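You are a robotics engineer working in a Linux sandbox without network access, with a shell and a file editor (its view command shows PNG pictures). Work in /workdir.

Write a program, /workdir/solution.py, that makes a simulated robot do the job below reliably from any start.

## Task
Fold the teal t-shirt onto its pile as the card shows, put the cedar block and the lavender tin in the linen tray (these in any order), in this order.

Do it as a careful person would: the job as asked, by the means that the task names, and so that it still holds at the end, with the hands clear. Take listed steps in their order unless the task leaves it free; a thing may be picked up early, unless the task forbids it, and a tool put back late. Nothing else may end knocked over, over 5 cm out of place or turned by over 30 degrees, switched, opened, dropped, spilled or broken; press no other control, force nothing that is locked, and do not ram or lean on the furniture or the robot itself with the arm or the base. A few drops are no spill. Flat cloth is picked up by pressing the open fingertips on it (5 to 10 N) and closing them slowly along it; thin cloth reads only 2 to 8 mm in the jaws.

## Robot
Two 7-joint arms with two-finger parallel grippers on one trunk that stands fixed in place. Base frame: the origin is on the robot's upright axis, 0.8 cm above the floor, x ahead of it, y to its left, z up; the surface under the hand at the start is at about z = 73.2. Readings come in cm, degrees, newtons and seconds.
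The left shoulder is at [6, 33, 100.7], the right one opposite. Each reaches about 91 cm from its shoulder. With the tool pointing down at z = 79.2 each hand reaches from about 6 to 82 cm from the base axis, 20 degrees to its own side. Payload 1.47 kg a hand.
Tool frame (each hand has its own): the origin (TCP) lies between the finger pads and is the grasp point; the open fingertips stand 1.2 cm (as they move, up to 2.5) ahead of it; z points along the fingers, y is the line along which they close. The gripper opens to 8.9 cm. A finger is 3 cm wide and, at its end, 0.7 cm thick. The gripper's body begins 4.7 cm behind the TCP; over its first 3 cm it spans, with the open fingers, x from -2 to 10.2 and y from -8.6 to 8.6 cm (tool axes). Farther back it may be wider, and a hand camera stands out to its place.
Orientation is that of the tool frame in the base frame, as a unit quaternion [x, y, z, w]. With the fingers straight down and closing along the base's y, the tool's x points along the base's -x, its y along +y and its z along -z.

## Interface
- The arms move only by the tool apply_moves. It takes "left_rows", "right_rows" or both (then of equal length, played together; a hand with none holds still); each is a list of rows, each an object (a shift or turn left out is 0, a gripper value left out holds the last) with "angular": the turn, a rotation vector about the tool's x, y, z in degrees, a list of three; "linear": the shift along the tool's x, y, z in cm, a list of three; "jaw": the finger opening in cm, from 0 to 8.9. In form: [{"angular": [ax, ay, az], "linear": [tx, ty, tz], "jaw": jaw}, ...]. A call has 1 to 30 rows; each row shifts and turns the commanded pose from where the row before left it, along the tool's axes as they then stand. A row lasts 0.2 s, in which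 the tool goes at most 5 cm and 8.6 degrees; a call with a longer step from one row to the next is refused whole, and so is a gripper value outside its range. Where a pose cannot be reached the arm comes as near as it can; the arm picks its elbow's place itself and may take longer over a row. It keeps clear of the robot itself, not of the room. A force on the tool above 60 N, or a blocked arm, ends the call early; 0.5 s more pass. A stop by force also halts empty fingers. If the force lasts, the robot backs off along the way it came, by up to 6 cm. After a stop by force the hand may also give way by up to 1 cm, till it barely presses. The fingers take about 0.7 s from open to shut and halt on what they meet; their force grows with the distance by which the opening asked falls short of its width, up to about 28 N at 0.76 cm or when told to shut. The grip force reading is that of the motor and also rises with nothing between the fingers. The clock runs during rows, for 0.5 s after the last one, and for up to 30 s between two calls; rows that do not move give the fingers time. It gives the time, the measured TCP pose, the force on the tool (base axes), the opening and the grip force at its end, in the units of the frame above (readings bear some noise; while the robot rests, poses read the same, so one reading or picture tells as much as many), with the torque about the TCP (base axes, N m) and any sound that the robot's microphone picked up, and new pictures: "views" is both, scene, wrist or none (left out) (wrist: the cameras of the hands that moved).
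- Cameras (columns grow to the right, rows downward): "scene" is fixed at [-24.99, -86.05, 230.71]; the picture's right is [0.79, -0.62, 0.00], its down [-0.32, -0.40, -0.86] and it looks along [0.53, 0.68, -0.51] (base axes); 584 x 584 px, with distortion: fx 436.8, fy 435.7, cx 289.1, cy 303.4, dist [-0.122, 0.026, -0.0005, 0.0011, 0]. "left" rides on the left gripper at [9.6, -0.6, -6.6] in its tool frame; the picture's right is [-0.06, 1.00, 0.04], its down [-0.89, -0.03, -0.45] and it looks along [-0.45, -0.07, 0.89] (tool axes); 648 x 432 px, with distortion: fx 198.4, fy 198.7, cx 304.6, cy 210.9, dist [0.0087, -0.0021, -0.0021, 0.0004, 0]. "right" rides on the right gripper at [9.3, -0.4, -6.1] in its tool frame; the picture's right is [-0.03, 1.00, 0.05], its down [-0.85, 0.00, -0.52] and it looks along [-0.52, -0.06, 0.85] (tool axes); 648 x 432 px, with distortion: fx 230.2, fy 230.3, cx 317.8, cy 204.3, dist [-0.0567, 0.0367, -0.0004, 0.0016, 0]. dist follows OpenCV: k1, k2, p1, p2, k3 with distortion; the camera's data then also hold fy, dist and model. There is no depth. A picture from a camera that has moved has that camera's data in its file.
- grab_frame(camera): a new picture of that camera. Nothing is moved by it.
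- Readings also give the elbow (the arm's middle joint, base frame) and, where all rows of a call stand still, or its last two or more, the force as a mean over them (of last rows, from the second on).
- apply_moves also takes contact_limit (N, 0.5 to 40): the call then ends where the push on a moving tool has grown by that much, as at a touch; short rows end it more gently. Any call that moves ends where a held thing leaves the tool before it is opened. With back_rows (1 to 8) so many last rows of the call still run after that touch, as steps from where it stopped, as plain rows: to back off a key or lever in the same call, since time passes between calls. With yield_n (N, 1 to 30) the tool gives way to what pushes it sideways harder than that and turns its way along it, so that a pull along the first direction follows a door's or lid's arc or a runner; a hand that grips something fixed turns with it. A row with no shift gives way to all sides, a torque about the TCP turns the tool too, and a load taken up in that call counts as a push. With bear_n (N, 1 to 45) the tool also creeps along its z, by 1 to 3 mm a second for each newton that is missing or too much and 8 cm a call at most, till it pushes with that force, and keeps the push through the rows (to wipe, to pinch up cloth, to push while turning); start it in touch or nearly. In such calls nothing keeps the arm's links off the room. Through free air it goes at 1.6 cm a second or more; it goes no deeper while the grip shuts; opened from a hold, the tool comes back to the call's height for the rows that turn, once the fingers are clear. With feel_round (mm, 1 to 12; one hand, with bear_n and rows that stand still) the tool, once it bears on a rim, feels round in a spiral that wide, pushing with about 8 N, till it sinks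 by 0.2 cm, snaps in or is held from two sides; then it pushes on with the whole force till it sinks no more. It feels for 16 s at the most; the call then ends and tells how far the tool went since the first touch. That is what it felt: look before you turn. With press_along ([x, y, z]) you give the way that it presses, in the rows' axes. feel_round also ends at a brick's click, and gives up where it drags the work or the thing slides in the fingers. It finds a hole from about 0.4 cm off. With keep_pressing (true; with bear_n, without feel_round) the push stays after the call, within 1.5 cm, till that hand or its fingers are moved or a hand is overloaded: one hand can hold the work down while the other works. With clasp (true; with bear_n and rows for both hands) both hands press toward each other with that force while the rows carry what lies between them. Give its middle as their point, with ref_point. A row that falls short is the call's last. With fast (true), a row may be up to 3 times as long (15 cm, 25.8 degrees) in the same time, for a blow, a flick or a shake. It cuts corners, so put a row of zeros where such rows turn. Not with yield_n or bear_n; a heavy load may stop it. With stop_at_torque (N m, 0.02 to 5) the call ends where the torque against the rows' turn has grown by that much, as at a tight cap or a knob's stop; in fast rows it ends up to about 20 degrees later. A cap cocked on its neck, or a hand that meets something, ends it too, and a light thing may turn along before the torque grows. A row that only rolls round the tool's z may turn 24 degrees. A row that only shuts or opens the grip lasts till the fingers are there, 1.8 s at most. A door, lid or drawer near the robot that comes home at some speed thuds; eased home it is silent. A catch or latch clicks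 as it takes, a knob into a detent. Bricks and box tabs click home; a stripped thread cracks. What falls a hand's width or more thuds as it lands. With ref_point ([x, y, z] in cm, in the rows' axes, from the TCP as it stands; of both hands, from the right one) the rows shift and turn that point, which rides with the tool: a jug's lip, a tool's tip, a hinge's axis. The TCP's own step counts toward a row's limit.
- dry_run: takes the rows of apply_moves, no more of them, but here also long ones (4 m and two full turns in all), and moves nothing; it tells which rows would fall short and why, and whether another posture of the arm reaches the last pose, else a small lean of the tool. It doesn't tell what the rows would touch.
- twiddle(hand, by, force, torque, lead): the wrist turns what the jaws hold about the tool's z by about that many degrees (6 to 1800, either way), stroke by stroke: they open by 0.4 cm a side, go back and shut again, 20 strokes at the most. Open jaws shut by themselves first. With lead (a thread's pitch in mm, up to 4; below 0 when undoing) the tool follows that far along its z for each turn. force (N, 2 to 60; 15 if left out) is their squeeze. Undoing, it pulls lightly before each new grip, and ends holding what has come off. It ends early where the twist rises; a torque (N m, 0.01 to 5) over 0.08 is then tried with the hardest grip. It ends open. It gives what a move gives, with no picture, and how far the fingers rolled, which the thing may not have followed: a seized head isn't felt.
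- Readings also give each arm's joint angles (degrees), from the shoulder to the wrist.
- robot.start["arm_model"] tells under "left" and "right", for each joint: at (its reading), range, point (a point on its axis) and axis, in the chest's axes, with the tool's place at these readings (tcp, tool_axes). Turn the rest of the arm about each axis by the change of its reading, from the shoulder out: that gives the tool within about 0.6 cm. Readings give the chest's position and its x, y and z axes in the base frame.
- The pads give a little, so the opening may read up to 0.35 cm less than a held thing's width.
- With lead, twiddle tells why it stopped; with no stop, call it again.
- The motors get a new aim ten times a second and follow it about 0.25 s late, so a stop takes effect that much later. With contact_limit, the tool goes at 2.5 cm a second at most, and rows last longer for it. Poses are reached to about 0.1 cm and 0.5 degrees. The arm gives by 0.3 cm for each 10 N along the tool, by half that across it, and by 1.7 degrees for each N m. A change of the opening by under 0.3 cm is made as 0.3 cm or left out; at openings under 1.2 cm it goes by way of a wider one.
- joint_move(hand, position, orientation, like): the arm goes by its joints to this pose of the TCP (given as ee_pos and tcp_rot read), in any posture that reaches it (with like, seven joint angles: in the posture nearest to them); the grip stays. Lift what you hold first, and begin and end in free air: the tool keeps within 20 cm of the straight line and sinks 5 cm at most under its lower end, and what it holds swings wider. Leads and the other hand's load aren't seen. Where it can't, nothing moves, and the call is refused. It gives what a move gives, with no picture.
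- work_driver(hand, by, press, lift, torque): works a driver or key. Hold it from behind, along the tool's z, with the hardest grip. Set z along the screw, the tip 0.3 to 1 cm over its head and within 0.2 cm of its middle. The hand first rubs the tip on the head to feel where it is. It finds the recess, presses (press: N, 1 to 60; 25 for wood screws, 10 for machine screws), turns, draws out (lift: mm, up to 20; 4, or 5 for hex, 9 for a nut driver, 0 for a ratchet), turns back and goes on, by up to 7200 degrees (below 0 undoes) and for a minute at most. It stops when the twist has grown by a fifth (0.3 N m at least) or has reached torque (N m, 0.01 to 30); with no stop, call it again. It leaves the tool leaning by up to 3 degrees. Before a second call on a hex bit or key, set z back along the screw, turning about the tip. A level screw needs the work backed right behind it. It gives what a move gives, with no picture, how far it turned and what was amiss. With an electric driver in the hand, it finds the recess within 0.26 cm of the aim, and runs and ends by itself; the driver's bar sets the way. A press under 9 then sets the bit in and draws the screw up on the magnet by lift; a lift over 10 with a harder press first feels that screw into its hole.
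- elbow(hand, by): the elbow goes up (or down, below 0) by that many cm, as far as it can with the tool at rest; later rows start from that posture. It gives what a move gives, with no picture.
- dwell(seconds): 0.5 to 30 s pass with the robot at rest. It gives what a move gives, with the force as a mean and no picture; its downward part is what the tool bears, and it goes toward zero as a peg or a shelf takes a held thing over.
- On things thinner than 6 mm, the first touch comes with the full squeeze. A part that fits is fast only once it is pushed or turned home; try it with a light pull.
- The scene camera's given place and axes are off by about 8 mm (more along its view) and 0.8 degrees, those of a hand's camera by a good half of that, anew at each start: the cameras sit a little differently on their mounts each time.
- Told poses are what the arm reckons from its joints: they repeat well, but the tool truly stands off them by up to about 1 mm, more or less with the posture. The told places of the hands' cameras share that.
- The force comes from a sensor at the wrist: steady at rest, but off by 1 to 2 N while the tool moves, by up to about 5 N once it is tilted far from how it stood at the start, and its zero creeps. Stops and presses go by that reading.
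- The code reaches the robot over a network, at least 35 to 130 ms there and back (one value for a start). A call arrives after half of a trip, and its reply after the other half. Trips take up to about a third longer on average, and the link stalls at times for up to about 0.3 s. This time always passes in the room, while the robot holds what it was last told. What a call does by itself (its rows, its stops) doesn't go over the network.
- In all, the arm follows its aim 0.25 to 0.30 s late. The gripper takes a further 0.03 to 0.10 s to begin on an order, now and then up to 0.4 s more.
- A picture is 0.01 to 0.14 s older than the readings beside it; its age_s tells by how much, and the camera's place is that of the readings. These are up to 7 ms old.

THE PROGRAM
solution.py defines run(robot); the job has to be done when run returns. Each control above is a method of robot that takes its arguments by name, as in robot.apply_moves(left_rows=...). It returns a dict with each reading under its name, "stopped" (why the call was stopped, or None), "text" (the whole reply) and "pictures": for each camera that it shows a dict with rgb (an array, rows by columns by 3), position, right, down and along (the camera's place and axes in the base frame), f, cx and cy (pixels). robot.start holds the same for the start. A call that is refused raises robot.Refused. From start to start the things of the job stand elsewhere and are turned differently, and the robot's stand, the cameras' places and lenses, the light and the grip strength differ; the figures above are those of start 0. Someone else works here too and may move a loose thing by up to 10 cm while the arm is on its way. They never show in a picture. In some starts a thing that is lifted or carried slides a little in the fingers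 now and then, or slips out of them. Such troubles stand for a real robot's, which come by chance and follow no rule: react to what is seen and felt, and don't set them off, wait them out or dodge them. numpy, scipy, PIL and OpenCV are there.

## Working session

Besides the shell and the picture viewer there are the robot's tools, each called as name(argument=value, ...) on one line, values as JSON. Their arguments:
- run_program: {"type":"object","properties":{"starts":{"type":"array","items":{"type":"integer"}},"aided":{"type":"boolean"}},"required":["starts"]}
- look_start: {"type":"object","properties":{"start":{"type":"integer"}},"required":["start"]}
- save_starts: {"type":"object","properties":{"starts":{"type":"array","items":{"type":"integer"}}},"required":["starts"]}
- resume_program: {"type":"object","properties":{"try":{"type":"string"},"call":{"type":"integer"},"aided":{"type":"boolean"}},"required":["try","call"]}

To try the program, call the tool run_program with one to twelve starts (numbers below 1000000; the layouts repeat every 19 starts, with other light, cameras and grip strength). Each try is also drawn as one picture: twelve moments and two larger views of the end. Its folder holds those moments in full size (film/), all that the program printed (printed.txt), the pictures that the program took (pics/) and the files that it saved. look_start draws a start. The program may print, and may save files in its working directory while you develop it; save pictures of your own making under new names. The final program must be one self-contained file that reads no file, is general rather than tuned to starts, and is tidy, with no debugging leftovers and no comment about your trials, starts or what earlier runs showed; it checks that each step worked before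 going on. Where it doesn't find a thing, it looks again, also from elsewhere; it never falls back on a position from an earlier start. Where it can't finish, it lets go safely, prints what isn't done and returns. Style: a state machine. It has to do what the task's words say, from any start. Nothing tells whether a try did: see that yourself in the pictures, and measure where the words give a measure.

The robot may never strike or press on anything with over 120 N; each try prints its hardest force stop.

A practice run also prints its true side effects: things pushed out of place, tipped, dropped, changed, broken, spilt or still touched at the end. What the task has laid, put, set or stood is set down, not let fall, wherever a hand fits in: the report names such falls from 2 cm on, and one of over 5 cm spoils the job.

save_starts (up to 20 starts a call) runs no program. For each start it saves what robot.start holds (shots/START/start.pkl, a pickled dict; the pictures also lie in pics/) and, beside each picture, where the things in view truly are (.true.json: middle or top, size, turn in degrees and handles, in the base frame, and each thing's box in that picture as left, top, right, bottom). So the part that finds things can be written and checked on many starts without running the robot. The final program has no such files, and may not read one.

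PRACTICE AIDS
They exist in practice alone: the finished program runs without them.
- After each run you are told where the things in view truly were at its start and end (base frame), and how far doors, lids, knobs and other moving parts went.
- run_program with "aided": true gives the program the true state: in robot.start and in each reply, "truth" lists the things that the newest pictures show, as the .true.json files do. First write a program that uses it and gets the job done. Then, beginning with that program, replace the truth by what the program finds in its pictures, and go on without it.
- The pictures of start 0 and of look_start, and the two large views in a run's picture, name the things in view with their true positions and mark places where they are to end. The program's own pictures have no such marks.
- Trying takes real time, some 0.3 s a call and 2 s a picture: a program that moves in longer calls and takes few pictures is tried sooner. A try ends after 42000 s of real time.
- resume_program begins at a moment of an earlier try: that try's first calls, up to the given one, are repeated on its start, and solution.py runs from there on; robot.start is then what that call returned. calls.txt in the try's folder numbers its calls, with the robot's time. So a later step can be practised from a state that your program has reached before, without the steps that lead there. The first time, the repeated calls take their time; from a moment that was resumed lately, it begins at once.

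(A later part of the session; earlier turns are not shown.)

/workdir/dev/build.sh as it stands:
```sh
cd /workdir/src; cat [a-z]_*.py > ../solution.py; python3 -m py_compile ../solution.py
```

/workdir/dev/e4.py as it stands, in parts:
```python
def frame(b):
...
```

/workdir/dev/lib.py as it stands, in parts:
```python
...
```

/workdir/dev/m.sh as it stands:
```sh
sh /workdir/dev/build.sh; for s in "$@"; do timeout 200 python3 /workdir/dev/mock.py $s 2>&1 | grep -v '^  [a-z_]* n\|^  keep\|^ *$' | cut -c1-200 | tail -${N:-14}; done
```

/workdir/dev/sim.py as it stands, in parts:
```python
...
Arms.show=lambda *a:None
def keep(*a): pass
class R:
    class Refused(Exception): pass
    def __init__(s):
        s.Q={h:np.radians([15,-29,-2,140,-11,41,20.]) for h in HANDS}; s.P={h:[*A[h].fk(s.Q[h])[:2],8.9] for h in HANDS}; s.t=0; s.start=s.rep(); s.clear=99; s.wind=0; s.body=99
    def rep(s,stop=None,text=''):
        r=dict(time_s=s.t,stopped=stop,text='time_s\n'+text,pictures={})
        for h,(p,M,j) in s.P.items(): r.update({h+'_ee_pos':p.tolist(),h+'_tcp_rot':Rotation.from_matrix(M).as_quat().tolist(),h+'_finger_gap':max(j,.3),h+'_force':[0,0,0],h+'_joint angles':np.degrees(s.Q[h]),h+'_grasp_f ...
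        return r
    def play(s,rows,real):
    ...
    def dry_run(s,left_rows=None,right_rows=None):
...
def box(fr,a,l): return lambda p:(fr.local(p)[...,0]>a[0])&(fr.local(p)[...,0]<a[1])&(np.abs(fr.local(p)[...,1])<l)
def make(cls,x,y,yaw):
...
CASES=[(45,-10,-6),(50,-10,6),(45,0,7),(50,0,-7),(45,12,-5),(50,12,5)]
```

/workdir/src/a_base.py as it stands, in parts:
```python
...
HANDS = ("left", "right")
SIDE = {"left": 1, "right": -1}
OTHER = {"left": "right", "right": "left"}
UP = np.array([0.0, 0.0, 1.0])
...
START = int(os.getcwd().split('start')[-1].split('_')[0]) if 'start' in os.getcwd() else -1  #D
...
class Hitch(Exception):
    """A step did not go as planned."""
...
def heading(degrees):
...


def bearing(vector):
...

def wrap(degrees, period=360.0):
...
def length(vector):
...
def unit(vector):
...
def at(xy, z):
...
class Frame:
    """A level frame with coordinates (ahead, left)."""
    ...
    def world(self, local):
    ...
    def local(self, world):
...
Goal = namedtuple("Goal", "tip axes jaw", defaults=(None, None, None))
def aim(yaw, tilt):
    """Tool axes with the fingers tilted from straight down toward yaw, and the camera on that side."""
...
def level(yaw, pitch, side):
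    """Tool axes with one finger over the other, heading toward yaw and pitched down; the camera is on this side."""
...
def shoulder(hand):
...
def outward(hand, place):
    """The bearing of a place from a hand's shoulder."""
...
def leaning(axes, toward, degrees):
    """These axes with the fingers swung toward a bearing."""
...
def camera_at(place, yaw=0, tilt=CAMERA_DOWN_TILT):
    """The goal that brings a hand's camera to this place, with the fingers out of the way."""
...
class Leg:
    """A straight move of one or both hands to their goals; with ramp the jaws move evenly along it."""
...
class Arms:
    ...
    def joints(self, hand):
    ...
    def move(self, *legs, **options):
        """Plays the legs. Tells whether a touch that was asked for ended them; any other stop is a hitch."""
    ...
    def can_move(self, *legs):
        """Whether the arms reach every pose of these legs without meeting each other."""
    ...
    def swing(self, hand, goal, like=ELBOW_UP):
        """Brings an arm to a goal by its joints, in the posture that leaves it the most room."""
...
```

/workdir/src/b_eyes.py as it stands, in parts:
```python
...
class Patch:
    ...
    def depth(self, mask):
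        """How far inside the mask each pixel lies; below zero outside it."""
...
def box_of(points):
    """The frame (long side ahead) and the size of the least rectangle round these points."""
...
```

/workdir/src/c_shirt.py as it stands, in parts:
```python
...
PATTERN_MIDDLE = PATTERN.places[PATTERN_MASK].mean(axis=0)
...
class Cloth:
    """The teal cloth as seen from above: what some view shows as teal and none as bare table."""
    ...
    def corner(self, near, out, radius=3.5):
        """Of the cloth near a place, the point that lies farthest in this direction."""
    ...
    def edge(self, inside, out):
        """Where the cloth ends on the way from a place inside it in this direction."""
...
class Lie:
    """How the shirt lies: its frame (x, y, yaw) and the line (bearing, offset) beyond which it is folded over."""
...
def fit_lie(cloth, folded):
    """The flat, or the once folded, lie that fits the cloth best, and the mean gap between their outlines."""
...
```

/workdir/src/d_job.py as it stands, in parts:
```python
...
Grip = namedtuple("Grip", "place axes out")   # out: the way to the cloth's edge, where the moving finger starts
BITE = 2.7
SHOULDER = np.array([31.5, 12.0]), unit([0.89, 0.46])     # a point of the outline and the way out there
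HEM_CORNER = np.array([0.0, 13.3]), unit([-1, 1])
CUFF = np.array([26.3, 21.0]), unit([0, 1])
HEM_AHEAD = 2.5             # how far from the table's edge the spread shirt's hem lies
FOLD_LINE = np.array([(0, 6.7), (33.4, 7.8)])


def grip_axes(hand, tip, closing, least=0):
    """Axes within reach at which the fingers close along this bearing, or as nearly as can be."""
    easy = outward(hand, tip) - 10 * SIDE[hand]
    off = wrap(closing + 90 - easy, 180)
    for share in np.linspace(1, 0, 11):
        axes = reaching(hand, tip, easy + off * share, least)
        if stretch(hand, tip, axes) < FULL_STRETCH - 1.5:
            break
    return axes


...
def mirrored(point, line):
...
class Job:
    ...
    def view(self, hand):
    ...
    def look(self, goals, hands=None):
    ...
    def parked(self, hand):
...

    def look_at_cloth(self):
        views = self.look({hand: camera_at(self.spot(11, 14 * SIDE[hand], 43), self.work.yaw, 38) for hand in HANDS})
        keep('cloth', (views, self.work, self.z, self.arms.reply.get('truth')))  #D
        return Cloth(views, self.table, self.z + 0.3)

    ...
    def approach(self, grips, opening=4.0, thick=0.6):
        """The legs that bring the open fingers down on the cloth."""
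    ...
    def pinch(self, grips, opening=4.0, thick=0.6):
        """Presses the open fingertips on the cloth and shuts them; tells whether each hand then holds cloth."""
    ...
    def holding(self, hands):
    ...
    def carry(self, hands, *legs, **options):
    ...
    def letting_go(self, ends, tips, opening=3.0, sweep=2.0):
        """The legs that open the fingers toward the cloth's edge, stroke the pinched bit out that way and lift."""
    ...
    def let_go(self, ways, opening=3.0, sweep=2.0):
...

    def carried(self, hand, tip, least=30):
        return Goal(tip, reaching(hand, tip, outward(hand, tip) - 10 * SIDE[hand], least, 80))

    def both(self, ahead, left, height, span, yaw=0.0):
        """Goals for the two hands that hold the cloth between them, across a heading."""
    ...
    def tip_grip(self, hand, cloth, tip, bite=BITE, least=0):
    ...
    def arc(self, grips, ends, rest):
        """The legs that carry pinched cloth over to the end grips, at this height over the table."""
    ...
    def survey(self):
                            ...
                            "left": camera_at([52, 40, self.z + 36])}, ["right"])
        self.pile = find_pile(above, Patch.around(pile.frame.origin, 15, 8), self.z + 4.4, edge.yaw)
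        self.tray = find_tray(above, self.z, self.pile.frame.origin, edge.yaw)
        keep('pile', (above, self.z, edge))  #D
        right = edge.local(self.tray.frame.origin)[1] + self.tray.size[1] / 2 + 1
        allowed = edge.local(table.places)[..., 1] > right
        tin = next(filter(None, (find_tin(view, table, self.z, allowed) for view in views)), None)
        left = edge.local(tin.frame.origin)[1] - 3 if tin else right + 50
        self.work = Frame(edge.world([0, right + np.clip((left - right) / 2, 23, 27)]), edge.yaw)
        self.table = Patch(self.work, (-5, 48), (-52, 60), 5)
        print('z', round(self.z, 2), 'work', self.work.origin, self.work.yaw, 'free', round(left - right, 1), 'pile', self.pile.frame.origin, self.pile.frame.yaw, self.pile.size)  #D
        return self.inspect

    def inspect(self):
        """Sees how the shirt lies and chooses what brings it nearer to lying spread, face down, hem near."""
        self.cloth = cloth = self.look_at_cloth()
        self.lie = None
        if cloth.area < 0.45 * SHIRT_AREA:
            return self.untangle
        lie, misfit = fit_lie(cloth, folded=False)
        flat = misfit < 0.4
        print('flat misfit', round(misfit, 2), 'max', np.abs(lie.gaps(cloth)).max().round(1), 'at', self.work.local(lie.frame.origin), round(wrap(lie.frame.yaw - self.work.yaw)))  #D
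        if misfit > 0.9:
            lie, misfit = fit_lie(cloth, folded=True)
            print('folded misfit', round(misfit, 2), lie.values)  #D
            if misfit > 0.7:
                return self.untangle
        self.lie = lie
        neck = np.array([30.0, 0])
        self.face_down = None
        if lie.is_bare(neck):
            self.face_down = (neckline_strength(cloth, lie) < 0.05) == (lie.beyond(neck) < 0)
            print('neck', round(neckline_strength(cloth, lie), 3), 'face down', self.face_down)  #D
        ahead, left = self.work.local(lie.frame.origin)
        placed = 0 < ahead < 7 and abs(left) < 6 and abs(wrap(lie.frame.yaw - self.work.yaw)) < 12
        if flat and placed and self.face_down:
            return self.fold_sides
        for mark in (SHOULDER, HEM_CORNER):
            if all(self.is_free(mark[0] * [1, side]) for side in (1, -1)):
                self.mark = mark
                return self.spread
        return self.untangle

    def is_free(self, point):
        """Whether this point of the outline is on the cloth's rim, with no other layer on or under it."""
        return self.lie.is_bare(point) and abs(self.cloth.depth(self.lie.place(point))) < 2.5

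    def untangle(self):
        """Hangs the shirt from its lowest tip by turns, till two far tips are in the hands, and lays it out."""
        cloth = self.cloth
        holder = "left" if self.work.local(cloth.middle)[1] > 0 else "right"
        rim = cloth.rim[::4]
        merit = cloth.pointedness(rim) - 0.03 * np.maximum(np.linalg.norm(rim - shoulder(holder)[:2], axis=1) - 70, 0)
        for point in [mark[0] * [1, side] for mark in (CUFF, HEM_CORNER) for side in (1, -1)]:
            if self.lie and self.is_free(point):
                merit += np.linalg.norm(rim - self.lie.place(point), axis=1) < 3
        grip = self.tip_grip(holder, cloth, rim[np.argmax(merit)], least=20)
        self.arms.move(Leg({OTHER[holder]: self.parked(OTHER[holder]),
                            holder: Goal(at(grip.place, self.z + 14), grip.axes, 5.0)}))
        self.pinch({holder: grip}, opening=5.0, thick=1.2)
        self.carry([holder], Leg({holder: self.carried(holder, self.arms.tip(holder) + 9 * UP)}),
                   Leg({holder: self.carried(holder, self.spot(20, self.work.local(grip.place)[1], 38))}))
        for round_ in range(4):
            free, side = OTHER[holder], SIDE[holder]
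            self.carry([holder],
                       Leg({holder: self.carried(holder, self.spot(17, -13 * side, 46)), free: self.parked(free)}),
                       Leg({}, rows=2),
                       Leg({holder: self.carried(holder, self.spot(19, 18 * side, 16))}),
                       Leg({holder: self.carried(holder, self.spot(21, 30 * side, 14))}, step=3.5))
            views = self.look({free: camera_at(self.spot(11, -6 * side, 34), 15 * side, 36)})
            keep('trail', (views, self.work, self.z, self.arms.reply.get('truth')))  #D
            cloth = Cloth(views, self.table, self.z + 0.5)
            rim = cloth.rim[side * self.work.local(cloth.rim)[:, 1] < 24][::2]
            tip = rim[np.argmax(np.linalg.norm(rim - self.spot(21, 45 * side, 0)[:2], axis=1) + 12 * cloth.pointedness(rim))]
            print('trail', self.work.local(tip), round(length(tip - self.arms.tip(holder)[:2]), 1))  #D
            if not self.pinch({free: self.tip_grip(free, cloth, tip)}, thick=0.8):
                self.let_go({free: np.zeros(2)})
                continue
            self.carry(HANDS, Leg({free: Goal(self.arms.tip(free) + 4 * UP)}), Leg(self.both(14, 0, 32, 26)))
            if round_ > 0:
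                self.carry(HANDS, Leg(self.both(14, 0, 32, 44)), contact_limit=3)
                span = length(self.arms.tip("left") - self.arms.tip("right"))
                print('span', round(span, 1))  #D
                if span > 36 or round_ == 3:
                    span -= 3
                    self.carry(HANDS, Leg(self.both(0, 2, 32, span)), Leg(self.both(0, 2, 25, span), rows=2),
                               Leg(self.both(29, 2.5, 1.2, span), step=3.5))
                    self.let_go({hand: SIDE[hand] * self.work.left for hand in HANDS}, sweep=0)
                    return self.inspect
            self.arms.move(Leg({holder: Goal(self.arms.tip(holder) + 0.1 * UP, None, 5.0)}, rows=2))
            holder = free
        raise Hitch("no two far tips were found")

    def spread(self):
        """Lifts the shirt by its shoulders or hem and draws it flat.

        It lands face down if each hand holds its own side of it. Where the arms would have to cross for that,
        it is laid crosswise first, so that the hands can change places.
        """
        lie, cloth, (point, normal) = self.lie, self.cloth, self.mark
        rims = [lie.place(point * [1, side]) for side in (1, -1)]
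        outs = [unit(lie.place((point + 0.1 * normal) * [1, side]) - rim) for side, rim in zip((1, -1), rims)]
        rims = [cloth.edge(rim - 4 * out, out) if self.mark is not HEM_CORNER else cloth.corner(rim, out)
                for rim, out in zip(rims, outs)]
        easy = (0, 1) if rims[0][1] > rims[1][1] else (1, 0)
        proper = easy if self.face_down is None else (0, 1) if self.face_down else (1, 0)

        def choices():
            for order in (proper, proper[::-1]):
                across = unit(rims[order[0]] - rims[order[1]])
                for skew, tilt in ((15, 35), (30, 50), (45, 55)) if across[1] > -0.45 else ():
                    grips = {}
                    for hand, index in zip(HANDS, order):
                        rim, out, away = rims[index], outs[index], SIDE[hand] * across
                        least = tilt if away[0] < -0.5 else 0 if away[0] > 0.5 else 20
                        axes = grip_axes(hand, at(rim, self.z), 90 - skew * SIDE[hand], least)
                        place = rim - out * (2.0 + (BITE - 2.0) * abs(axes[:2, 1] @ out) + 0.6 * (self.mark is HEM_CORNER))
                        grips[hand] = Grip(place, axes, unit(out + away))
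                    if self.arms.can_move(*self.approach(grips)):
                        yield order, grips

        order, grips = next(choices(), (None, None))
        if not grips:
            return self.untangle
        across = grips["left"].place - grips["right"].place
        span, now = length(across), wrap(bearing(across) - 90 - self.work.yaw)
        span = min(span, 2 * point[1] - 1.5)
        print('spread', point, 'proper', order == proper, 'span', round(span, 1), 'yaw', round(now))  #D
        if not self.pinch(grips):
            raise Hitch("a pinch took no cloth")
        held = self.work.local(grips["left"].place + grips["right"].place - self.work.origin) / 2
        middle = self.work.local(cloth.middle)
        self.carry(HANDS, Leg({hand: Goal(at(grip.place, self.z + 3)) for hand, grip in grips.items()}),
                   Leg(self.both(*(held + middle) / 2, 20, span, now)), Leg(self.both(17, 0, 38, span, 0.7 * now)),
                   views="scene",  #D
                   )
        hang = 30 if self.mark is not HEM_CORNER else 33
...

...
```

```bash
cd /workdir; cp src/z_dev.py dev/z14.py; cp src/d_job.py dev/d_job12.py; python3 - <<'E'
p='src/d_job.py'; s=open(p).read()
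def sub(a,b,new):
    global s
    i=s.index(a); j=s.index(b,i) if b else len(s); s=s[:i]+new+s[j:]
sub('BITE = 2.7','def grip_axes','''BITE = 2.7
FINE_BITE = 1.7
HEM_BITE = 2.3
CREASE_BITE = 2.5
LEAN = 0
LAY_PITCH = 45
HEM_CORNER = np.array([0.0, 13.3]), unit([-1, 1])     # a point of the outline and the way out there
CUFF = np.array([26.3, 21.0]), unit([0.2, 1])
HEM_AHEAD = 2.5             # how far from the table's edge the spread shirt's hem lies
FOLD_LINE = np.array([(0, 6.2), (33.4, 7.6)])
FOLDED_LENGTH = 17.6


''')
s=s.replace('''    def look_at_cloth(self):
''','''    def unwind(self, hand):
        """Brings an arm back to its roomy posture if its joints have wound up."""
        if np.abs(self.arms.joints(hand)[[0, 2, 4]]).max() > 70:
            self.arms.swing(hand, self.parked(hand))

    def look_at_cloth(self):
        tips = {hand: self.arms.tip(hand) for hand in HANDS}
        self.arms.move(Leg({hand: Goal(at(tip[:2] + [0, 8 * SIDE[hand]], self.z + 15))
                            for hand, tip in tips.items() if tip[2] < self.z + 15} or {"left": Goal()}))
        for hand in HANDS:
            self.unwind(hand)
''')
s=s.replace("self.work = Frame(edge.world([0, right + np.clip((left - right) / 2, 23, 27)]), edge.yaw)",
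"room = np.clip(left - right - 17, 25, 31)\n        self.work = Frame(edge.world([0, np.clip(edge.local([55, 0])[1], right + min(room, 26.5), right + room)]), edge.yaw)")
s=s.replace('''    def carried(self''','''    def slide(self, places, ends):
        """Presses both hands on the cloth and slides it over the table."""
        self.arms.move(*self.approach({hand: Grip(place, grip_axes(hand, at(place, self.z), 90 - 25 * SIDE[hand]), np.zeros(2))
                                       for hand, place in places.items()}, 2.0))
        down = unit(sum(self.arms.axes(hand).T @ -UP for hand in places))
        self.arms.move(Leg({}, rows=3), Leg({hand: Goal(at(ends[hand], self.arms.tip(hand)[2])) for hand in places}, step=1.2),
                       bear_n=3, press_along=down.tolist())
        self.arms.move(Leg({hand: Goal(at(self.arms.tip(hand), self.z + 5)) for hand in places}))

    def carried(self''')
sub('    def spread(self):',None,'''    def spread(self):
        """Lifts the shirt by its cuffs and draws it flat."""
        lie, cloth, (point, normal) = self.lie, self.cloth, CUFF
        cuffs = []
        for side in (1, -1):
            rim = lie.place(point * [1, side])
            out = unit(lie.place((point + 0.1 * normal) * [1, side]) - rim)
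            cuffs.append((cloth.corner(rim, out) - (FINE_BITE + 0.4) * out, out))
        cuffs.sort(key=lambda cuff: -cuff[0][1])
        grips = {hand: Grip(place, grip_axes(hand, at(place, self.z), bearing(out)), out)
                 for hand, (place, out) in zip(HANDS, cuffs)}
        if not self.arms.can_move(*self.approach(grips)):
            return self.untangle
        across = grips["left"].place - grips["right"].place
        span, yaw = min(length(across), 37), wrap(bearing(across) - 90 - self.work.yaw)
        print('spread span', round(length(across), 1), 'yaw', round(yaw))  #D
        if not self.pinch(grips, 3.4):
            raise Hitch("a pinch took no cloth")
        self.carry(HANDS, Leg({hand: Goal(at(grip.place, self.z + 3)) for hand, grip in grips.items()}),
                   Leg(self.both(*self.work.local(cloth.middle), 17, span, 0.8 * yaw)), Leg(self.both(12, 0, 31, 37.5, 0.3 * yaw)),
                   Leg(self.both(3, 0, 31, 38)), Leg({}),
                   views="scene",  #D
                   )
        self.carry(HANDS, *[Leg(self.both(ahead, 0, height, 38), rows=2, step=3.5)
                            for ahead, height in ((4, 25), (18, 11), (30, 3), (33.5, 1.0))])
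        self.let_go({hand: SIDE[hand] * self.work.left for hand in HANDS}, 2.4, 1.0)
        return self.inspect

    def draw(self):
        """Draws the shirt by its hem to the table's edge, which also unrolls a collar that lies folded under."""
        shirt = self.lie.frame
        goal = Frame(self.work.world([HEM_AHEAD, np.clip(self.work.local(shirt.origin)[1], -2, 2)]), self.work.yaw)
        self.slide({hand: shirt.world([4, 9 * SIDE[hand]]) for hand in HANDS},
                   {hand: goal.world([4, 9.2 * SIDE[hand]]) for hand in HANDS})
        return self.inspect

    def stroke(self):
        """Holds the hem down and strokes toward the collar, which unrolls a collar that lies folded over."""
        shirt = self.lie.frame
        hand = "left" if shirt.origin[1] > 0 else "right"
        holder = OTHER[hand]
        pin, start, end = shirt.world([(5, 2 * SIDE[holder]), (15.5, 0), (35, 0)])
        axes = aim(outward(hand, end) + 10 * SIDE[holder], 45)
        self.arms.move(*self.approach({holder: Grip(pin, aim(outward(holder, pin), 55), np.zeros(2)),
                                       hand: Grip(start, axes, np.zeros(2))}, 2.0))
        self.arms.move(Leg({holder: Goal()}, rows=4), bear_n=8, keep_pressing=True,
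                       press_along=(self.arms.axes(holder).T @ -UP).tolist())
        self.arms.move(Leg({hand: Goal(at(start, self.z + 0.25))}), Leg({hand: Goal(at(end, self.z + 0.25))}, step=2),
                       views="wrist",  #D
                       )
        self.arms.move(Leg({hand: Goal(self.arms.tip(hand) + 5 * UP) for hand in HANDS}))
        return self.inspect

    def fold_sides(self):
        """Folds each side with its sleeve in over the back."""
        shirt = self.lie.frame
        for side, rest in ((-1, 1.0), (1, 1.3)):
            out, line = side * shirt.left, shirt.world(FOLD_LINE * [1, side])
            cuff = self.cloth.corner(shirt.world(CUFF[0] * [1, side]), out)
            hem = self.cloth.corner(shirt.world(HEM_CORNER[0] * [1, side]), unit(out - shirt.ahead))
            places = cuff - FINE_BITE * out - 0.6 * shirt.ahead, hem - FINE_BITE * out + 1.0 * shirt.ahead
            handy = "left" if places[0][1] + shirt.origin[1] > 0 else "right"

            def choices():
                for tilt, near_skew, far_skew in ((35, 25, 12), (50, 30, 20), (50, 15, 30), (55, 40, 35)):
                    for far in (handy, OTHER[handy]):
                        grips, ends = {}, {}
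                        for hand, place, skews, least in ((far, places[0], (far_skew / 2, far_skew), 0),
                                                          (OTHER[far], places[1], (near_skew, near_skew), tilt)):
                            for plan, spot, skew, way in zip((grips, ends), (place, mirrored(place, line) + 0.5 * out),
                                                             skews, (out, -out)):
                                axes = grip_axes(hand, at(spot, self.z), bearing(out) - skew * SIDE[hand], least)
                                plan[hand] = Grip(spot, axes if plan is grips else leaning(axes, bearing(out), LEAN), way)
                        tips = {hand: at(end.place, self.z + rest) for hand, end in ends.items()}
                        if self.arms.can_move(*self.approach(grips, 3.2), *self.arc(grips, ends, rest),
                                              *self.letting_go(ends, tips)):
                            print('side', side, 'far', far, tilt, near_skew, far_skew)  #D
                            yield grips, ends

            grips, ends = next(choices(), (None, None))
            if not grips:
                raise Hitch("the arms find no way to fold this side")
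            if not self.pinch(grips, 3.2):
                raise Hitch("a pinch took no cloth")
            self.carry(HANDS, *self.arc(grips, ends, rest))
            self.let_go(dict.fromkeys(HANDS, -out))
            self.cloth = self.look_at_cloth()
        return self.fold_hem

    def fold_hem(self):
        """Draws the shirt nearer by its hem and lays the hem on the collar."""
        cloth = self.cloth
        strip, _ = box_of(cloth.rim)
        strip = Frame(cloth.middle, self.work.yaw + wrap(strip.yaw - self.work.yaw, 180))
        points = strip.local(cloth.points)
        ends = [strip.world(points[half].mean(axis=0)) for half in (points[:, 0] < -8, points[:, 0] > 8)]
        strip = Frame(cloth.edge(ends[0], unit(ends[0] - ends[1])), bearing(ends[1] - ends[0]))
        whole = strip.local(cloth.rim)[:, 0].max()
        hand = "left" if strip.origin[1] > 0 else "right"
        eye = OTHER[hand]

        def over(ahead, height, pitch=90):
            return Leg({hand: Goal(at(strip.world([ahead, 0]), self.z + height), level(strip.yaw, pitch, -SIDE[hand]))}, step=2.5)

        self.arms.move(Leg({eye: camera_at(at(strip.world([17, 27 * SIDE[eye]]), self.z + 36), -20 * SIDE[eye], 35)}))
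        if not self.pinch({hand: Grip(strip.world([HEM_BITE, 0]), level(strip.yaw, 90, -SIDE[hand]), -strip.ahead)},
                          HEM_BITE + 1.4, 1.0):
            raise Hitch("a pinch took no cloth")
        crease = 3.0 - self.work.local(strip.origin)[0]
        pull = whole - FOLDED_LENGTH - crease
        self.carry([hand], over(HEM_BITE - 1.5, 3), over(HEM_BITE - pull + 3.6, 10), Leg({}),
                   views="wrist",  #D
                   )
        collar = strip.local(Cloth([self.view(eye)], self.table, self.z + 0.5).rim)[:, 0].max()
        print('collar at', round(collar, 1), 'wanted', round(crease + FOLDED_LENGTH, 1))  #D
        collar = np.clip(collar, crease + FOLDED_LENGTH - 3, crease + FOLDED_LENGTH + 3)
        crease = collar - FOLDED_LENGTH
        end = crease + whole - FOLDED_LENGTH - 1.5 - HEM_BITE
        self.carry([hand], over(crease - 2, 12.5), over(crease + 4, 12), over(crease + 9, 8.5, 97),
                   over(end - 0.8, 4.5, 105), over(end, 2.0, 105),
                   views="wrist",  #D
                   )
        self.let_go({hand: strip.ahead}, 3.0, 3.0)
        self.cloth = self.look_at_cloth()
        self.packet = Frame(self.cloth.middle, strip.yaw)
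        return self.stack

    def stack(self):
        """Takes the folded shirt by its fold, turns it face up and draws it onto the pile."""
        packet, cloth, pile, hand = self.packet, self.cloth, self.pile.frame, "right"
        packet = Frame(cloth.edge(cloth.middle, -packet.ahead), packet.yaw)
        hang = packet.local(cloth.rim)[:, 0].max() - 1.0
        front = self.pile.size[0] / 2
        print('packet', np.ptp(packet.local(cloth.rim), axis=0))  #D
        self.arms.move(Leg({OTHER[hand]: self.parked(OTHER[hand])}))

        def choices():
            first = 1 if outward(hand, pile.world([-25, 0])) > pile.yaw else -1
            for lowest in (LAY_PITCH, LAY_PITCH + 10, LAY_PITCH + 20):
                for side in (first, -first):
                    def over(ahead, height, pitch):
                        return Leg({hand: Goal(at(pile.world([ahead, 0]), self.pile.top + height),
                                               level(pile.yaw, max(pitch, lowest), side))}, step=2.5)

                    grip = Grip(packet.world([CREASE_BITE, 0]), level(packet.yaw, 90, -side), -packet.ahead)
                    halfway = at((grip.place + pile.origin) / 2, self.pile.top + hang + 5)
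                    end = front - hang + 0.5
                    legs = [Leg({hand: Goal(at(packet.world([3, 0]), self.z + 7), None, 0.0)}, step=2.5),
                            Leg({hand: Goal(at(packet.world([8, 0]), self.z + hang + 3))}, step=2.5),
                            Leg({hand: Goal(halfway, aim(pile.yaw, 0))}), over(front - 1, hang + 4, 80),
                            over(front, hang - 2, 70), over(front - 6, hang - 6, 60), over(end + 3, 4, 0), over(end, 1.5, 0)]
                    if self.arms.can_move(*self.approach({hand: grip}), *legs, over(end - 5, 2.5, 0), over(end - 4, 10, 70)):
                        yield grip, legs, [over(end - 5, 2.5, 0), over(end - 4, 10, 70)]

        grip, legs, away = next(choices(), (None, None, None))
        if not grip:
            raise Hitch("the arm finds no way onto the pile")
        if not self.pinch({hand: grip}, CREASE_BITE + 2.0, 2.0):
            raise Hitch("a pinch took no cloth")
        self.arms.move(*legs[:2], views='wrist'); legs = legs[2:]  #D
        legs[2].goals['left'] = camera_at(self.spot(14, -4, 28), -80, 65)  #D
        self.carry([hand], *legs,
                   views="wrist",  #D
                   )
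        self.arms.move(Leg({hand: Goal(self.arms.tip(hand) + 0.6 * UP, None, 3.0)}, rows=3, ramp=True), *away)
        self.view('left')  #D
        views = self.look({"left": self.parked("left"), hand: camera_at(at(pile.world([-2, 0]), self.z + 32), pile.yaw)}, [hand])
        keep('final', (views, self.work, self.pile.top + 1, self.arms.reply.get('truth')))  #D
        return None

    def recover(self):
        """Lays down what the hands hold in the middle of the free room and lifts them."""
        holders = [hand for hand in HANDS if self.arms.jaw[hand] == 0 and self.holding([hand])]
        for hand in HANDS:
            if hand not in holders[:1]:
                tip = self.arms.tip(hand)
                self.arms.move(Leg({hand: Goal(tip + 0.4 * UP, None, 4.0)}, rows=2))
                self.arms.move(Leg({hand: Goal(at(tip, max(tip[2], self.z + 12)))}))
                self.arms.swing(hand, self.parked(hand))
        for hand in holders[:1]:
            tip = self.arms.tip(hand)
            if tip[2] > self.z + 2:
                self.arms.swing(hand, self.carried(hand, self.spot(20, 0, 42)))
                self.arms.move(Leg({hand: self.carried(hand, self.spot(20, -14 * SIDE[hand], 40))}),
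                               Leg({hand: self.carried(hand, self.spot(20, 15 * SIDE[hand], 1.5))}))
            self.let_go({hand: np.zeros(2)})
        return self.inspect

''')
sub('        for mark in (SHOULDER, HEM_CORNER):','        return self.untangle\n\n    def is_free','''        if all(self.is_free(CUFF[0] * [1, side]) for side in (1, -1)):
            return self.spread
''')
s=s.replace('''self.both(0, 2, 32, span)), Leg(self.both(0, 2, 25, span), rows=2),
                               Leg(self.both(29, 2.5, 1.2, span), step=3.5))''','''self.both(2, 1, 32, span)), Leg(self.both(2, 1, 25, span), rows=2),
                               Leg(self.both(31, 1, 1.2, span), step=3.5))''')
s=s.replace('''        grip = self.tip_grip(holder, cloth, rim[np.argmax(merit)], least=20)''','''        grip = self.tip_grip(holder, cloth, rim[np.argmax(merit - 5 * self.is_barred(rim))], least=20)''')
s=s.replace('''    def is_free(self''','''    def is_barred(self, places):
        """Whether the tray or the table's edge is too near these places to pinch there."""
        ahead = self.work.local(places)[..., 0]
        return np.all(np.abs(self.tray.frame.local(places)) < self.tray.size / 2 + 4, axis=-1) | (ahead < 1.5)

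    def is_free(self''')
s=s.replace('''            views = self.look({free: camera_at(''','''            self.unwind(free)
            views = self.look({free: camera_at(''')
open(p,'w').write(s)
E
cat > src/z_dev.py <<'E'
VAR = {11: {}, 30: dict(LEAN=25, HEM_BITE=1.8, CREASE_BITE=2.0), 49: dict(FINE_BITE=1.3, HEM_BITE=2.8, CREASE_BITE=3.0, LAY_PITCH=35),
       68: dict(FINE_BITE=1.3, LEAN=25, CREASE_BITE=1.5, LAY_PITCH=55)}.get(START, {})
class Dev(Job):
    def truth(self):
        for t in self.robot.dry_run(left_rows=[{}]).get('truth', []):
            if 'teal' in t['name']: print('  TRUE top', round(t['top_z'] - self.z, 1), t['lies_open'], 'own', self.work.local(np.array(t['own_corners'])).round(1).tolist(), 'neck', self.work.local(t['neck']), round(t['neck'][2] - self.z, 1))
    def look_at_cloth(self):
        cloth = Job.look_at_cloth(self); self.truth()
        return cloth
    def first(self):
        self.cloth = self.look_at_cloth()
        self.lie, misfit = fit_lie(self.cloth, False)
        print('misfit', round(misfit, 2), self.work.local(self.lie.frame.origin), round(wrap(self.lie.frame.yaw - self.work.yaw), 1))
        return misfit

def run(robot):
    import traceback
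    globals().update(VAR)
    j = Dev(robot); state = j.survey; n = 0
    try:
        while state and n < 20 and j.arms.reply['time_s'] < 260:
            print('STATE', state.__name__, 't', j.arms.reply['time_s']); n += 1
            try:
                was, state = state, state()
                if was == j.inspect and START in (11, 30, 49, 68): state = j.fold_sides if n == 2 else None
                if was == j.spread and state == j.inspect:
                    j.first()
                    if abs(wrap(j.lie.frame.yaw - j.work.yaw)) < 20:
                        j.draw()
                        if j.first() > .3: j.stroke()
                        if j.first() < .5: j.draw(); j.first(); state = j.fold_sides
                if was == j.stack: j.truth()
            except Hitch as e:
                print('HITCH', e); state = j.recover
    except Exception as e:
        print('CRASH', traceback.format_exc(-3))
    print(' ' * 2500)
E
cat > dev/s1.py <<'E'
from sim import *
for name in sys.argv[1:]:
  for c in CASES:
    j=make(Job,*c); fr=Frame(j.work.world([7.5 if name=='draw' else 2.5,0]),c[2]); j.lie=Lie((*fr.origin,fr.yaw,0,99))
    if name[:6]=='spread' and name!='spread':
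        sg=1 if name[-1]=='+' else -1; f0=Frame((0,0),c[2]+38*sg); o=j.work.world([31,-20*sg])-f0.world([0,-13.3*sg]); n=heading(142*sg); j.lie=Lie((*o,f0.yaw,142*sg,(np.array([0,-13.3*sg])-PATTERN_MIDDLE)@n))
    j.shape=lambda p:j.lie.depth(p)>0
    if name=='fold_hem': j.shape=box(fr,(0,35),7)
    if name=='stack': j.shape=box(fr,(0,17.5),7); j.packet=fr
    print(name,c,end=' ')
    try: j.cloth=j.look_at_cloth(); getattr(j,name.strip('+-'))(); j.look_at_cloth()
    except Hitch as e: print('HITCH',e,end=' ')
    print(f'clear {j.robot.clear:.0f} body {j.robot.body:.0f} wind {j.robot.wind:.0f} t {j.robot.t:.0f}')
E
cd dev; sed -i 's/^def keep(\*a): pass/def keep(*a): pass\n_p=print\ndef print(*a,**k):\n    if not (a and str(a[0]).startswith(("  dry","collar","packet"))): _p(*a,**{"end":"\\n" if str(a[0]).startswith("clear") else " ",**k})/' sim.py; time python3 s1.py spread spread+ spread- draw stroke fold_sides fold_hem stack 2>&1 | sed 's/  */ /g'
```

```text
spread (45, -10, -6) keep 1 cloth
spread span 37.9 yaw 0
 keep 2 cloth
clear 18 body 29 wind 54 t 21
spread (50, -10, 6) keep 3 cloth
spread span 37.9 yaw 0
 keep 4 cloth
clear 18 body 27 wind 71 t 21
spread (45, 0, 7) keep 5 cloth
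spread span 37.9 yaw 0
 keep 6 cloth
clear 18 body 30 wind 50 t 20
spread (50, 0, -7) keep 7 cloth
spread span 37.9 yaw 0
 keep 8 cloth
clear 18 body 30 wind 51 t 20
spread (45, 12, -5) keep 9 cloth
spread span 37.9 yaw 0
 keep 10 cloth
clear 18 body 26 wind 73 t 21
spread (50, 12, 5) keep 11 cloth
spread span 37.9 yaw 0
 keep 12 cloth
clear 18 body 30 wind 63 t 21
spread+ (45, -10, -6) keep 13 cloth
spread span 31.3 yaw 27
 keep 14 cloth
clear 18 body 28 wind 58 t 22
spread+ (50, -10, 6) keep 15 cloth
spread span 31.3 yaw 27
 keep 16 cloth
clear 18 body 26 wind 82 t 22
spread+ (45, 0, 7) keep 17 cloth
spread span 31.3 yaw 27
 keep 18 cloth
clear 18 body 26 wind 134 t 22
spread+ (50, 0, -7) keep 19 cloth
spread span 31.3 yaw 27
 keep 20 cloth
clear 18 body 26 wind 131 t 22
spread+ (45, 12, -5) keep 21 cloth
spread span 31.3 yaw 27
 keep 22 cloth
clear 18 body 28 wind 129 t 22
spread+ (50, 12, 5) keep 23 cloth
spread span 31.3 yaw 27
 keep 24 cloth
clear 18 body 33 wind 110 t 22
spread- (45, -10, -6) keep 25 cloth
spread span 31.3 yaw -27
 keep 26 cloth
clear 18 body 31 wind 125 t 22
spread- (50, -10, 6) keep 27 cloth
spread span 31.3 yaw -27
 keep 28 cloth
clear 18 body 33 wind 122 t 22
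spread- (45, 0, 7) keep 29 cloth
spread span 31.3 yaw -27
 keep 30 cloth
clear 18 body 23 wind 142 t 22
spread- (50, 0, -7) keep 31 cloth
spread span 31.3 yaw -27
 keep 32 cloth
clear 18 body 29 wind 127 t 22
spread- (45, 12, -5) keep 33 cloth
spread span 31.3 yaw -27
 keep 34 cloth
clear 18 body 23 wind 142 t 24
spread- (50, 12, 5) keep 35 cloth
spread span 31.3 yaw -27
 keep 36 cloth
clear 18 body 24 wind 138 t 22
draw (45, -10, -6) keep 37 cloth
 keep 38 cloth
clear 5 body 32 wind 50 t 12
draw (50, -10, 6) keep 39 cloth
 keep 40 cloth
clear 5 body 33 wind 65 t 12
draw (45, 0, 7) keep 41 cloth
 keep 42 cloth
clear 5 body 30 wind 50 t 12
draw (50, 0, -7) keep 43 cloth
 keep 44 cloth
clear 5 body 33 wind 51 t 12
draw (45, 12, -5) keep 45 cloth
 keep 46 cloth
clear 5 body 30 wind 67 t 12
draw (50, 12, 5) keep 47 cloth
 keep 48 cloth
clear 5 body 32 wind 53 t 12
stroke (45, -10, -6) keep 49 cloth
 ! row 7 the arm would meet the other arm (np.int64(6), np.int64(5)) HITCH a pose was out of reach clear 1 body 31 wind 161 t 6
stroke (50, -10, 6) keep 50 cloth
 ! row 7 the arm would meet the other arm (np.int64(6), np.int64(5)) HITCH a pose was out of reach clear -0 body 33 wind 158 t 6
stroke (45, 0, 7) keep 51 cloth
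 ! left row 10 short 3.1 1 q[ 22 88 -56 18 -98 -42 143] HITCH a pose was out of reach clear 2 body 31 wind 168 t 10
stroke (50, 0, -7) keep 52 cloth
 ! right row 7 short 1.6 0 q[ 24 87 -58 21 -95 -41 144] HITCH a pose was out of reach clear 2 body 33 wind 170 t 10
stroke (45, 12, -5) keep 53 cloth
 ! row 7 the arm would meet the other arm (np.int64(5), np.int64(6)) HITCH a pose was out of reach clear -0 body 30 wind 159 t 6
stroke (50, 12, 5) keep 54 cloth
 ! row 7 the arm would meet the other arm (np.int64(5), np.int64(6)) HITCH a pose was out of reach clear 1 body 31 wind 157 t 6
fold_sides (45, -10, -6) keep 55 cloth
side -1 far right 35 25 12
 keep 56 cloth
 dry n fall short
 dry n fall short
 dry n fall short
 dry n fall short
 dry n fall short
 dry n fall short
 dry n fall short
side 1 far left 55 40 35
 keep 57 cloth
 keep 58 cloth
clear 3 body 25 wind 172 t 34
fold_sides (50, -10, 6) keep 59 cloth
side -1 far right 35 25 12
 ! row 1 the arm would meet the other arm (np.int64(6), np.int64(3)) HITCH a pose was out of reach clear 1 body 26 wind 93 t 14
fold_sides (45, 0, 7) keep 60 cloth
 dry n fall short
 dry n fall short
side -1 far right 50 30 20
 keep 61 cloth
side 1 far left 35 25 12
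 keep 62 cloth
 keep 63 cloth
clear 3 body 25 wind 170 t 36
fold_sides (50, 0, -7) keep 64 cloth
 dry n fall short
 dry n fall short
side -1 far right 50 30 20
 keep 65 cloth
 dry n fall short
 dry n fall short
 dry n fall short
side 1 far right 50 30 20
 keep 66 cloth
 keep 67 cloth
clear 2 body 29 wind 172 t 34
fold_sides (45, 12, -5) keep 68 cloth
 dry n fall short
 dry n fall short
 dry n fall short
 dry n fall short
side -1 far left 50 15 30
 keep 69 cloth
side 1 far left 35 25 12
 keep 70 cloth
 keep 71 cloth
clear 2 body 24 wind 143 t 34
fold_sides (50, 12, 5) keep 72 cloth
 dry n fall short
 dry n fall short
 dry n fall short
side -1 far right 50 30 20
 keep 73 cloth
side 1 far left 35 25 12
 keep 74 cloth
 keep 75 cloth
clear 3 body 21 wind 172 t 34
fold_hem (45, -10, -6) keep 76 cloth
collar at 34.9 wanted 18.1
 keep 77 cloth
 keep 78 cloth
clear 15 body 28 wind 78 t 25
fold_hem (50, -10, 6) keep 79 cloth
collar at 34.9 wanted 18.1
 keep 80 cloth
 keep 81 cloth
clear 16 body 31 wind 87 t 26
fold_hem (45, 0, 7) keep 82 cloth
collar at 34.9 wanted 18.1
 keep 83 cloth
 keep 84 cloth
clear 15 body 26 wind 65 t 25
fold_hem (50, 0, -7) keep 85 cloth
collar at 34.9 wanted 18.1
 keep 86 cloth
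 keep 87 cloth
clear 15 body 30 wind 65 t 25
fold_hem (45, 12, -5) keep 88 cloth
collar at 34.9 wanted 18.1
 keep 89 cloth
 keep 90 cloth
clear 16 body 30 wind 88 t 26
fold_hem (50, 12, 5) keep 91 cloth
collar at 34.9 wanted 18.1
 keep 92 cloth
 keep 93 cloth
clear 16 body 31 wind 81 t 26
stack (45, -10, -6) keep 94 cloth
packet [17.3 14. ]
 keep 95 final
 keep 96 cloth
clear 18 body 31 wind 172 t 40
stack (50, -10, 6) keep 97 cloth
packet [17.3 14. ]
 keep 98 final
 keep 99 cloth
clear 18 body 31 wind 166 t 37
stack (45, 0, 7) keep 100 cloth
packet [17. 13.7]
 keep 101 final
 keep 102 cloth
clear 18 body 30 wind 151 t 35
stack (50, 0, -7) keep 103 cloth
packet [17. 14.]
 ! right row 5 short 0.1 4 q[ -34 -5 31 152 -172 12 91] HITCH a pose was out of reach clear 17 body 33 wind 172 t 29
stack (45, 12, -5) keep 104 cloth
packet [17.3 13.7]
 dry n fall short
 dry n fall short
 keep 105 final
 keep 106 cloth
clear 17 body 24 wind 157 t 35
stack (50, 12, 5) keep 107 cloth
packet [17. 13.3]
 keep 108 final
 keep 109 cloth
clear 17 body 27 wind 156 t 35
real	0m9.541s
user	0m9.634s
sys	0m0.107s
```

```bash
cd /workdir; python3 - <<'E'
p='src/d_job.py'; s=open(p).read()
s=s.replace("pin, start, end = shirt.world([(5, 2 * SIDE[holder]), (15.5, 0), (35, 0)])","pin, start, end = shirt.world([(3.5, 4 * SIDE[holder]), (15.5, 0), (34, 0)])")
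s=s.replace("axes = aim(outward(hand, end) + 10 * SIDE[holder], 45)","axes = aim(outward(hand, end), 10)")
s=s.replace("Leg({hand: Goal(at(end, self.z + 0.25))}, step=2),","*[Leg({hand: self.carried(hand, at(place, self.z + 0.25), 10)}, step=2) for place in np.linspace(start, end, 5)],")
s=s.replace("aim(outward(holder, pin), 55)","aim(outward(holder, pin) - 15 * SIDE[holder], 35)")
s=s.replace('''    def fold_hem(self):''','''    def fold_over(self, place, out, target, rest):
        """Pinches the cloth's edge and lays it down at the target, with the hand that has less far to reach."""
        hand = min(HANDS, key=lambda hand: max(length(spot - shoulder(hand)[:2]) for spot in (place, target)))
        way = unit(target - place)
        grip = Grip(place, grip_axes(hand, at(place, self.z), bearing(out)), out)
        end = Grip(target, leaning(grip_axes(hand, at(target, self.z), bearing(way)), bearing(-way), LEAN), way)
        self.arms.move(Leg({OTHER[hand]: self.parked(OTHER[hand]), hand: Goal(at(place, self.z + 12), grip.axes)}))
        if not self.pinch({hand: grip}, FINE_BITE + 1.5):
            raise Hitch("a pinch took no cloth")
        self.carry([hand], *self.arc({hand: grip}, {hand: end}, rest))
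        self.let_go({hand: way})

    def fold_singly(self):
        shirt = self.lie.frame
        for side, rest in ((-1, 1.0), (1, 1.3)):
            out, line = side * shirt.left, shirt.world(FOLD_LINE * [1, side])
            place = self.cloth.corner(shirt.world(CUFF[0] * [1, side]), out) - FINE_BITE * out - 0.6 * shirt.ahead
            self.fold_over(place, out, mirrored(place, line) + 0.5 * out, rest)
        self.cloth = self.look_at_cloth()
        for side, rest in ((-1, 0.8), (1, 1.0)):
            out, line = side * shirt.left, shirt.world(FOLD_LINE * [1, side])
            corner, inward = shirt.world(HEM_CORNER[0] * [1, side]), 1.2 * shirt.ahead - FINE_BITE * out
            place = self.cloth.corner(corner, unit(out - 0.5 * shirt.ahead)) + inward
            self.fold_over(place, out, mirrored(corner + inward, line) + 0.5 * out, rest)
        self.cloth = self.look_at_cloth()
        return self.fold_hem

    def fold_hem(self):''')
open(p,'w').write(s)
p='src/z_dev.py'; s=open(p).read()
s=s.replace("68: dict(FINE_BITE=1.3, LEAN=25, CREASE_BITE=1.5, LAY_PITCH=55)}","68: dict(FINE_BITE=1.3, LEAN=40, CREASE_BITE=1.5, LAY_PITCH=55)}")
s=s.replace("START in (11, 30, 49, 68): state = j.fold_sides if n == 2","START in (11, 30, 49, 68, 87): state = (j.fold_sides if START == 87 else j.fold_singly) if n == 2").replace("state = j.fold_sides\n","state = j.fold_singly\n")
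open(p,'w').write(s)
p='dev/sim.py'; s=open(p).read()
s=s.replace("class R:","import lib; lib.print=print; lib.keep=keep\nclass R:",1)
open(p,'w').write(s)
E
cd dev; python3 s1.py stroke fold_singly 2>&1 | sed 's/  */ /g'; N=6 sh m.sh 0 11
```

```text
stroke (45, -10, -6) ! row 6 the arm would meet the other arm (np.int64(6), np.int64(5)) HITCH a pose was out of reach clear 1 body 31 wind 50 t 6
stroke (50, -10, 6) ! row 7 the arm would meet the other arm (np.int64(6), np.int64(5)) HITCH a pose was out of reach clear 0 body 33 wind 65 t 6
stroke (45, 0, 7) ! row 6 the arm would meet the other arm (np.int64(5), np.int64(6)) HITCH a pose was out of reach clear 1 body 29 wind 68 t 5
stroke (50, 0, -7) ! row 6 the arm would meet the other arm (np.int64(6), np.int64(5)) HITCH a pose was out of reach clear 1 body 34 wind 51 t 5
stroke (45, 12, -5) ! row 7 the arm would meet the other arm (np.int64(5), np.int64(6)) HITCH a pose was out of reach clear 1 body 30 wind 67 t 6
stroke (50, 12, 5) ! row 6 the arm would meet the other arm (np.int64(5), np.int64(6)) HITCH a pose was out of reach clear 1 body 33 wind 53 t 6
fold_singly (45, -10, -6) clear 18 body 25 wind 61 t 53
fold_singly (50, -10, 6) clear 18 body 20 wind 65 t 52
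fold_singly (45, 0, 7) clear 18 body 26 wind 172 t 58
fold_singly (50, 0, -7) ! left row 4 short 0.5 0 q[ 172 -53 -124 94 -50 59 57] HITCH a pose was out of reach clear 18 body 22 wind 172 t 50
fold_singly (45, 12, -5) clear 18 body 29 wind 67 t 53
fold_singly (50, 12, 5) clear 18 body 25 wind 97 t 53
span 44.0
STATE inspect t 218.4
STATE untangle t 221.8
trail [31.6 16.4] 17.2
trail [36.4 31.8] 63.7
span 44.0
neck 0.122 face down False
STATE fold_singly t 27.8
STATE fold_hem t 71.6
collar at 34.6 wanted 0.7
STATE stack t 95.8
packet [42.7 35.3]
```

```bash
cd /workdir; python3 - <<'E'
p='src/d_job.py'; s=open(p).read()
i=s.index("        holder = OTHER[hand]\n        pin"); j=s.index("        return self.inspect",i)
s=s[:i]+'''        start, end = shirt.world([(14.5, 0), (34, 0)])
        self.arms.move(Leg({OTHER[hand]: self.parked(OTHER[hand])}))
        self.arms.move(*self.approach({hand: Grip(start, aim(outward(hand, end), 25), np.zeros(2))}, 0.0, 1.0),
                       *[Leg({hand: self.carried(hand, at(place, self.z + STROKE), 25)}, step=2) for place in np.linspace(start, end, 5)],
                       views="wrist",  #D
                       )
        self.arms.move(Leg({hand: Goal(self.arms.tip(hand) + at(2 * shirt.ahead, 3))}))
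'''+s[j:]
s=s.replace("LEAN = 0\n","LEAN = 0\nSTROKE = 0.4\n")
s=s.replace("        way = unit(target - place)\n","        self.unwind(hand)\n        way = unit(target - place)\n")
open(p,'w').write(s)
E
cd dev; python3 s1.py stroke fold_singly 2>&1 | sed 's/  */ /g' | grep HITCH; sh build.sh
```

```text
fold_singly (50, 0, -7) ! left row 4 short 0.5 0 q[ 172 -53 -124 94 -50 59 57] HITCH a pose was out of reach clear 18 body 22 wind 172 t 50
```

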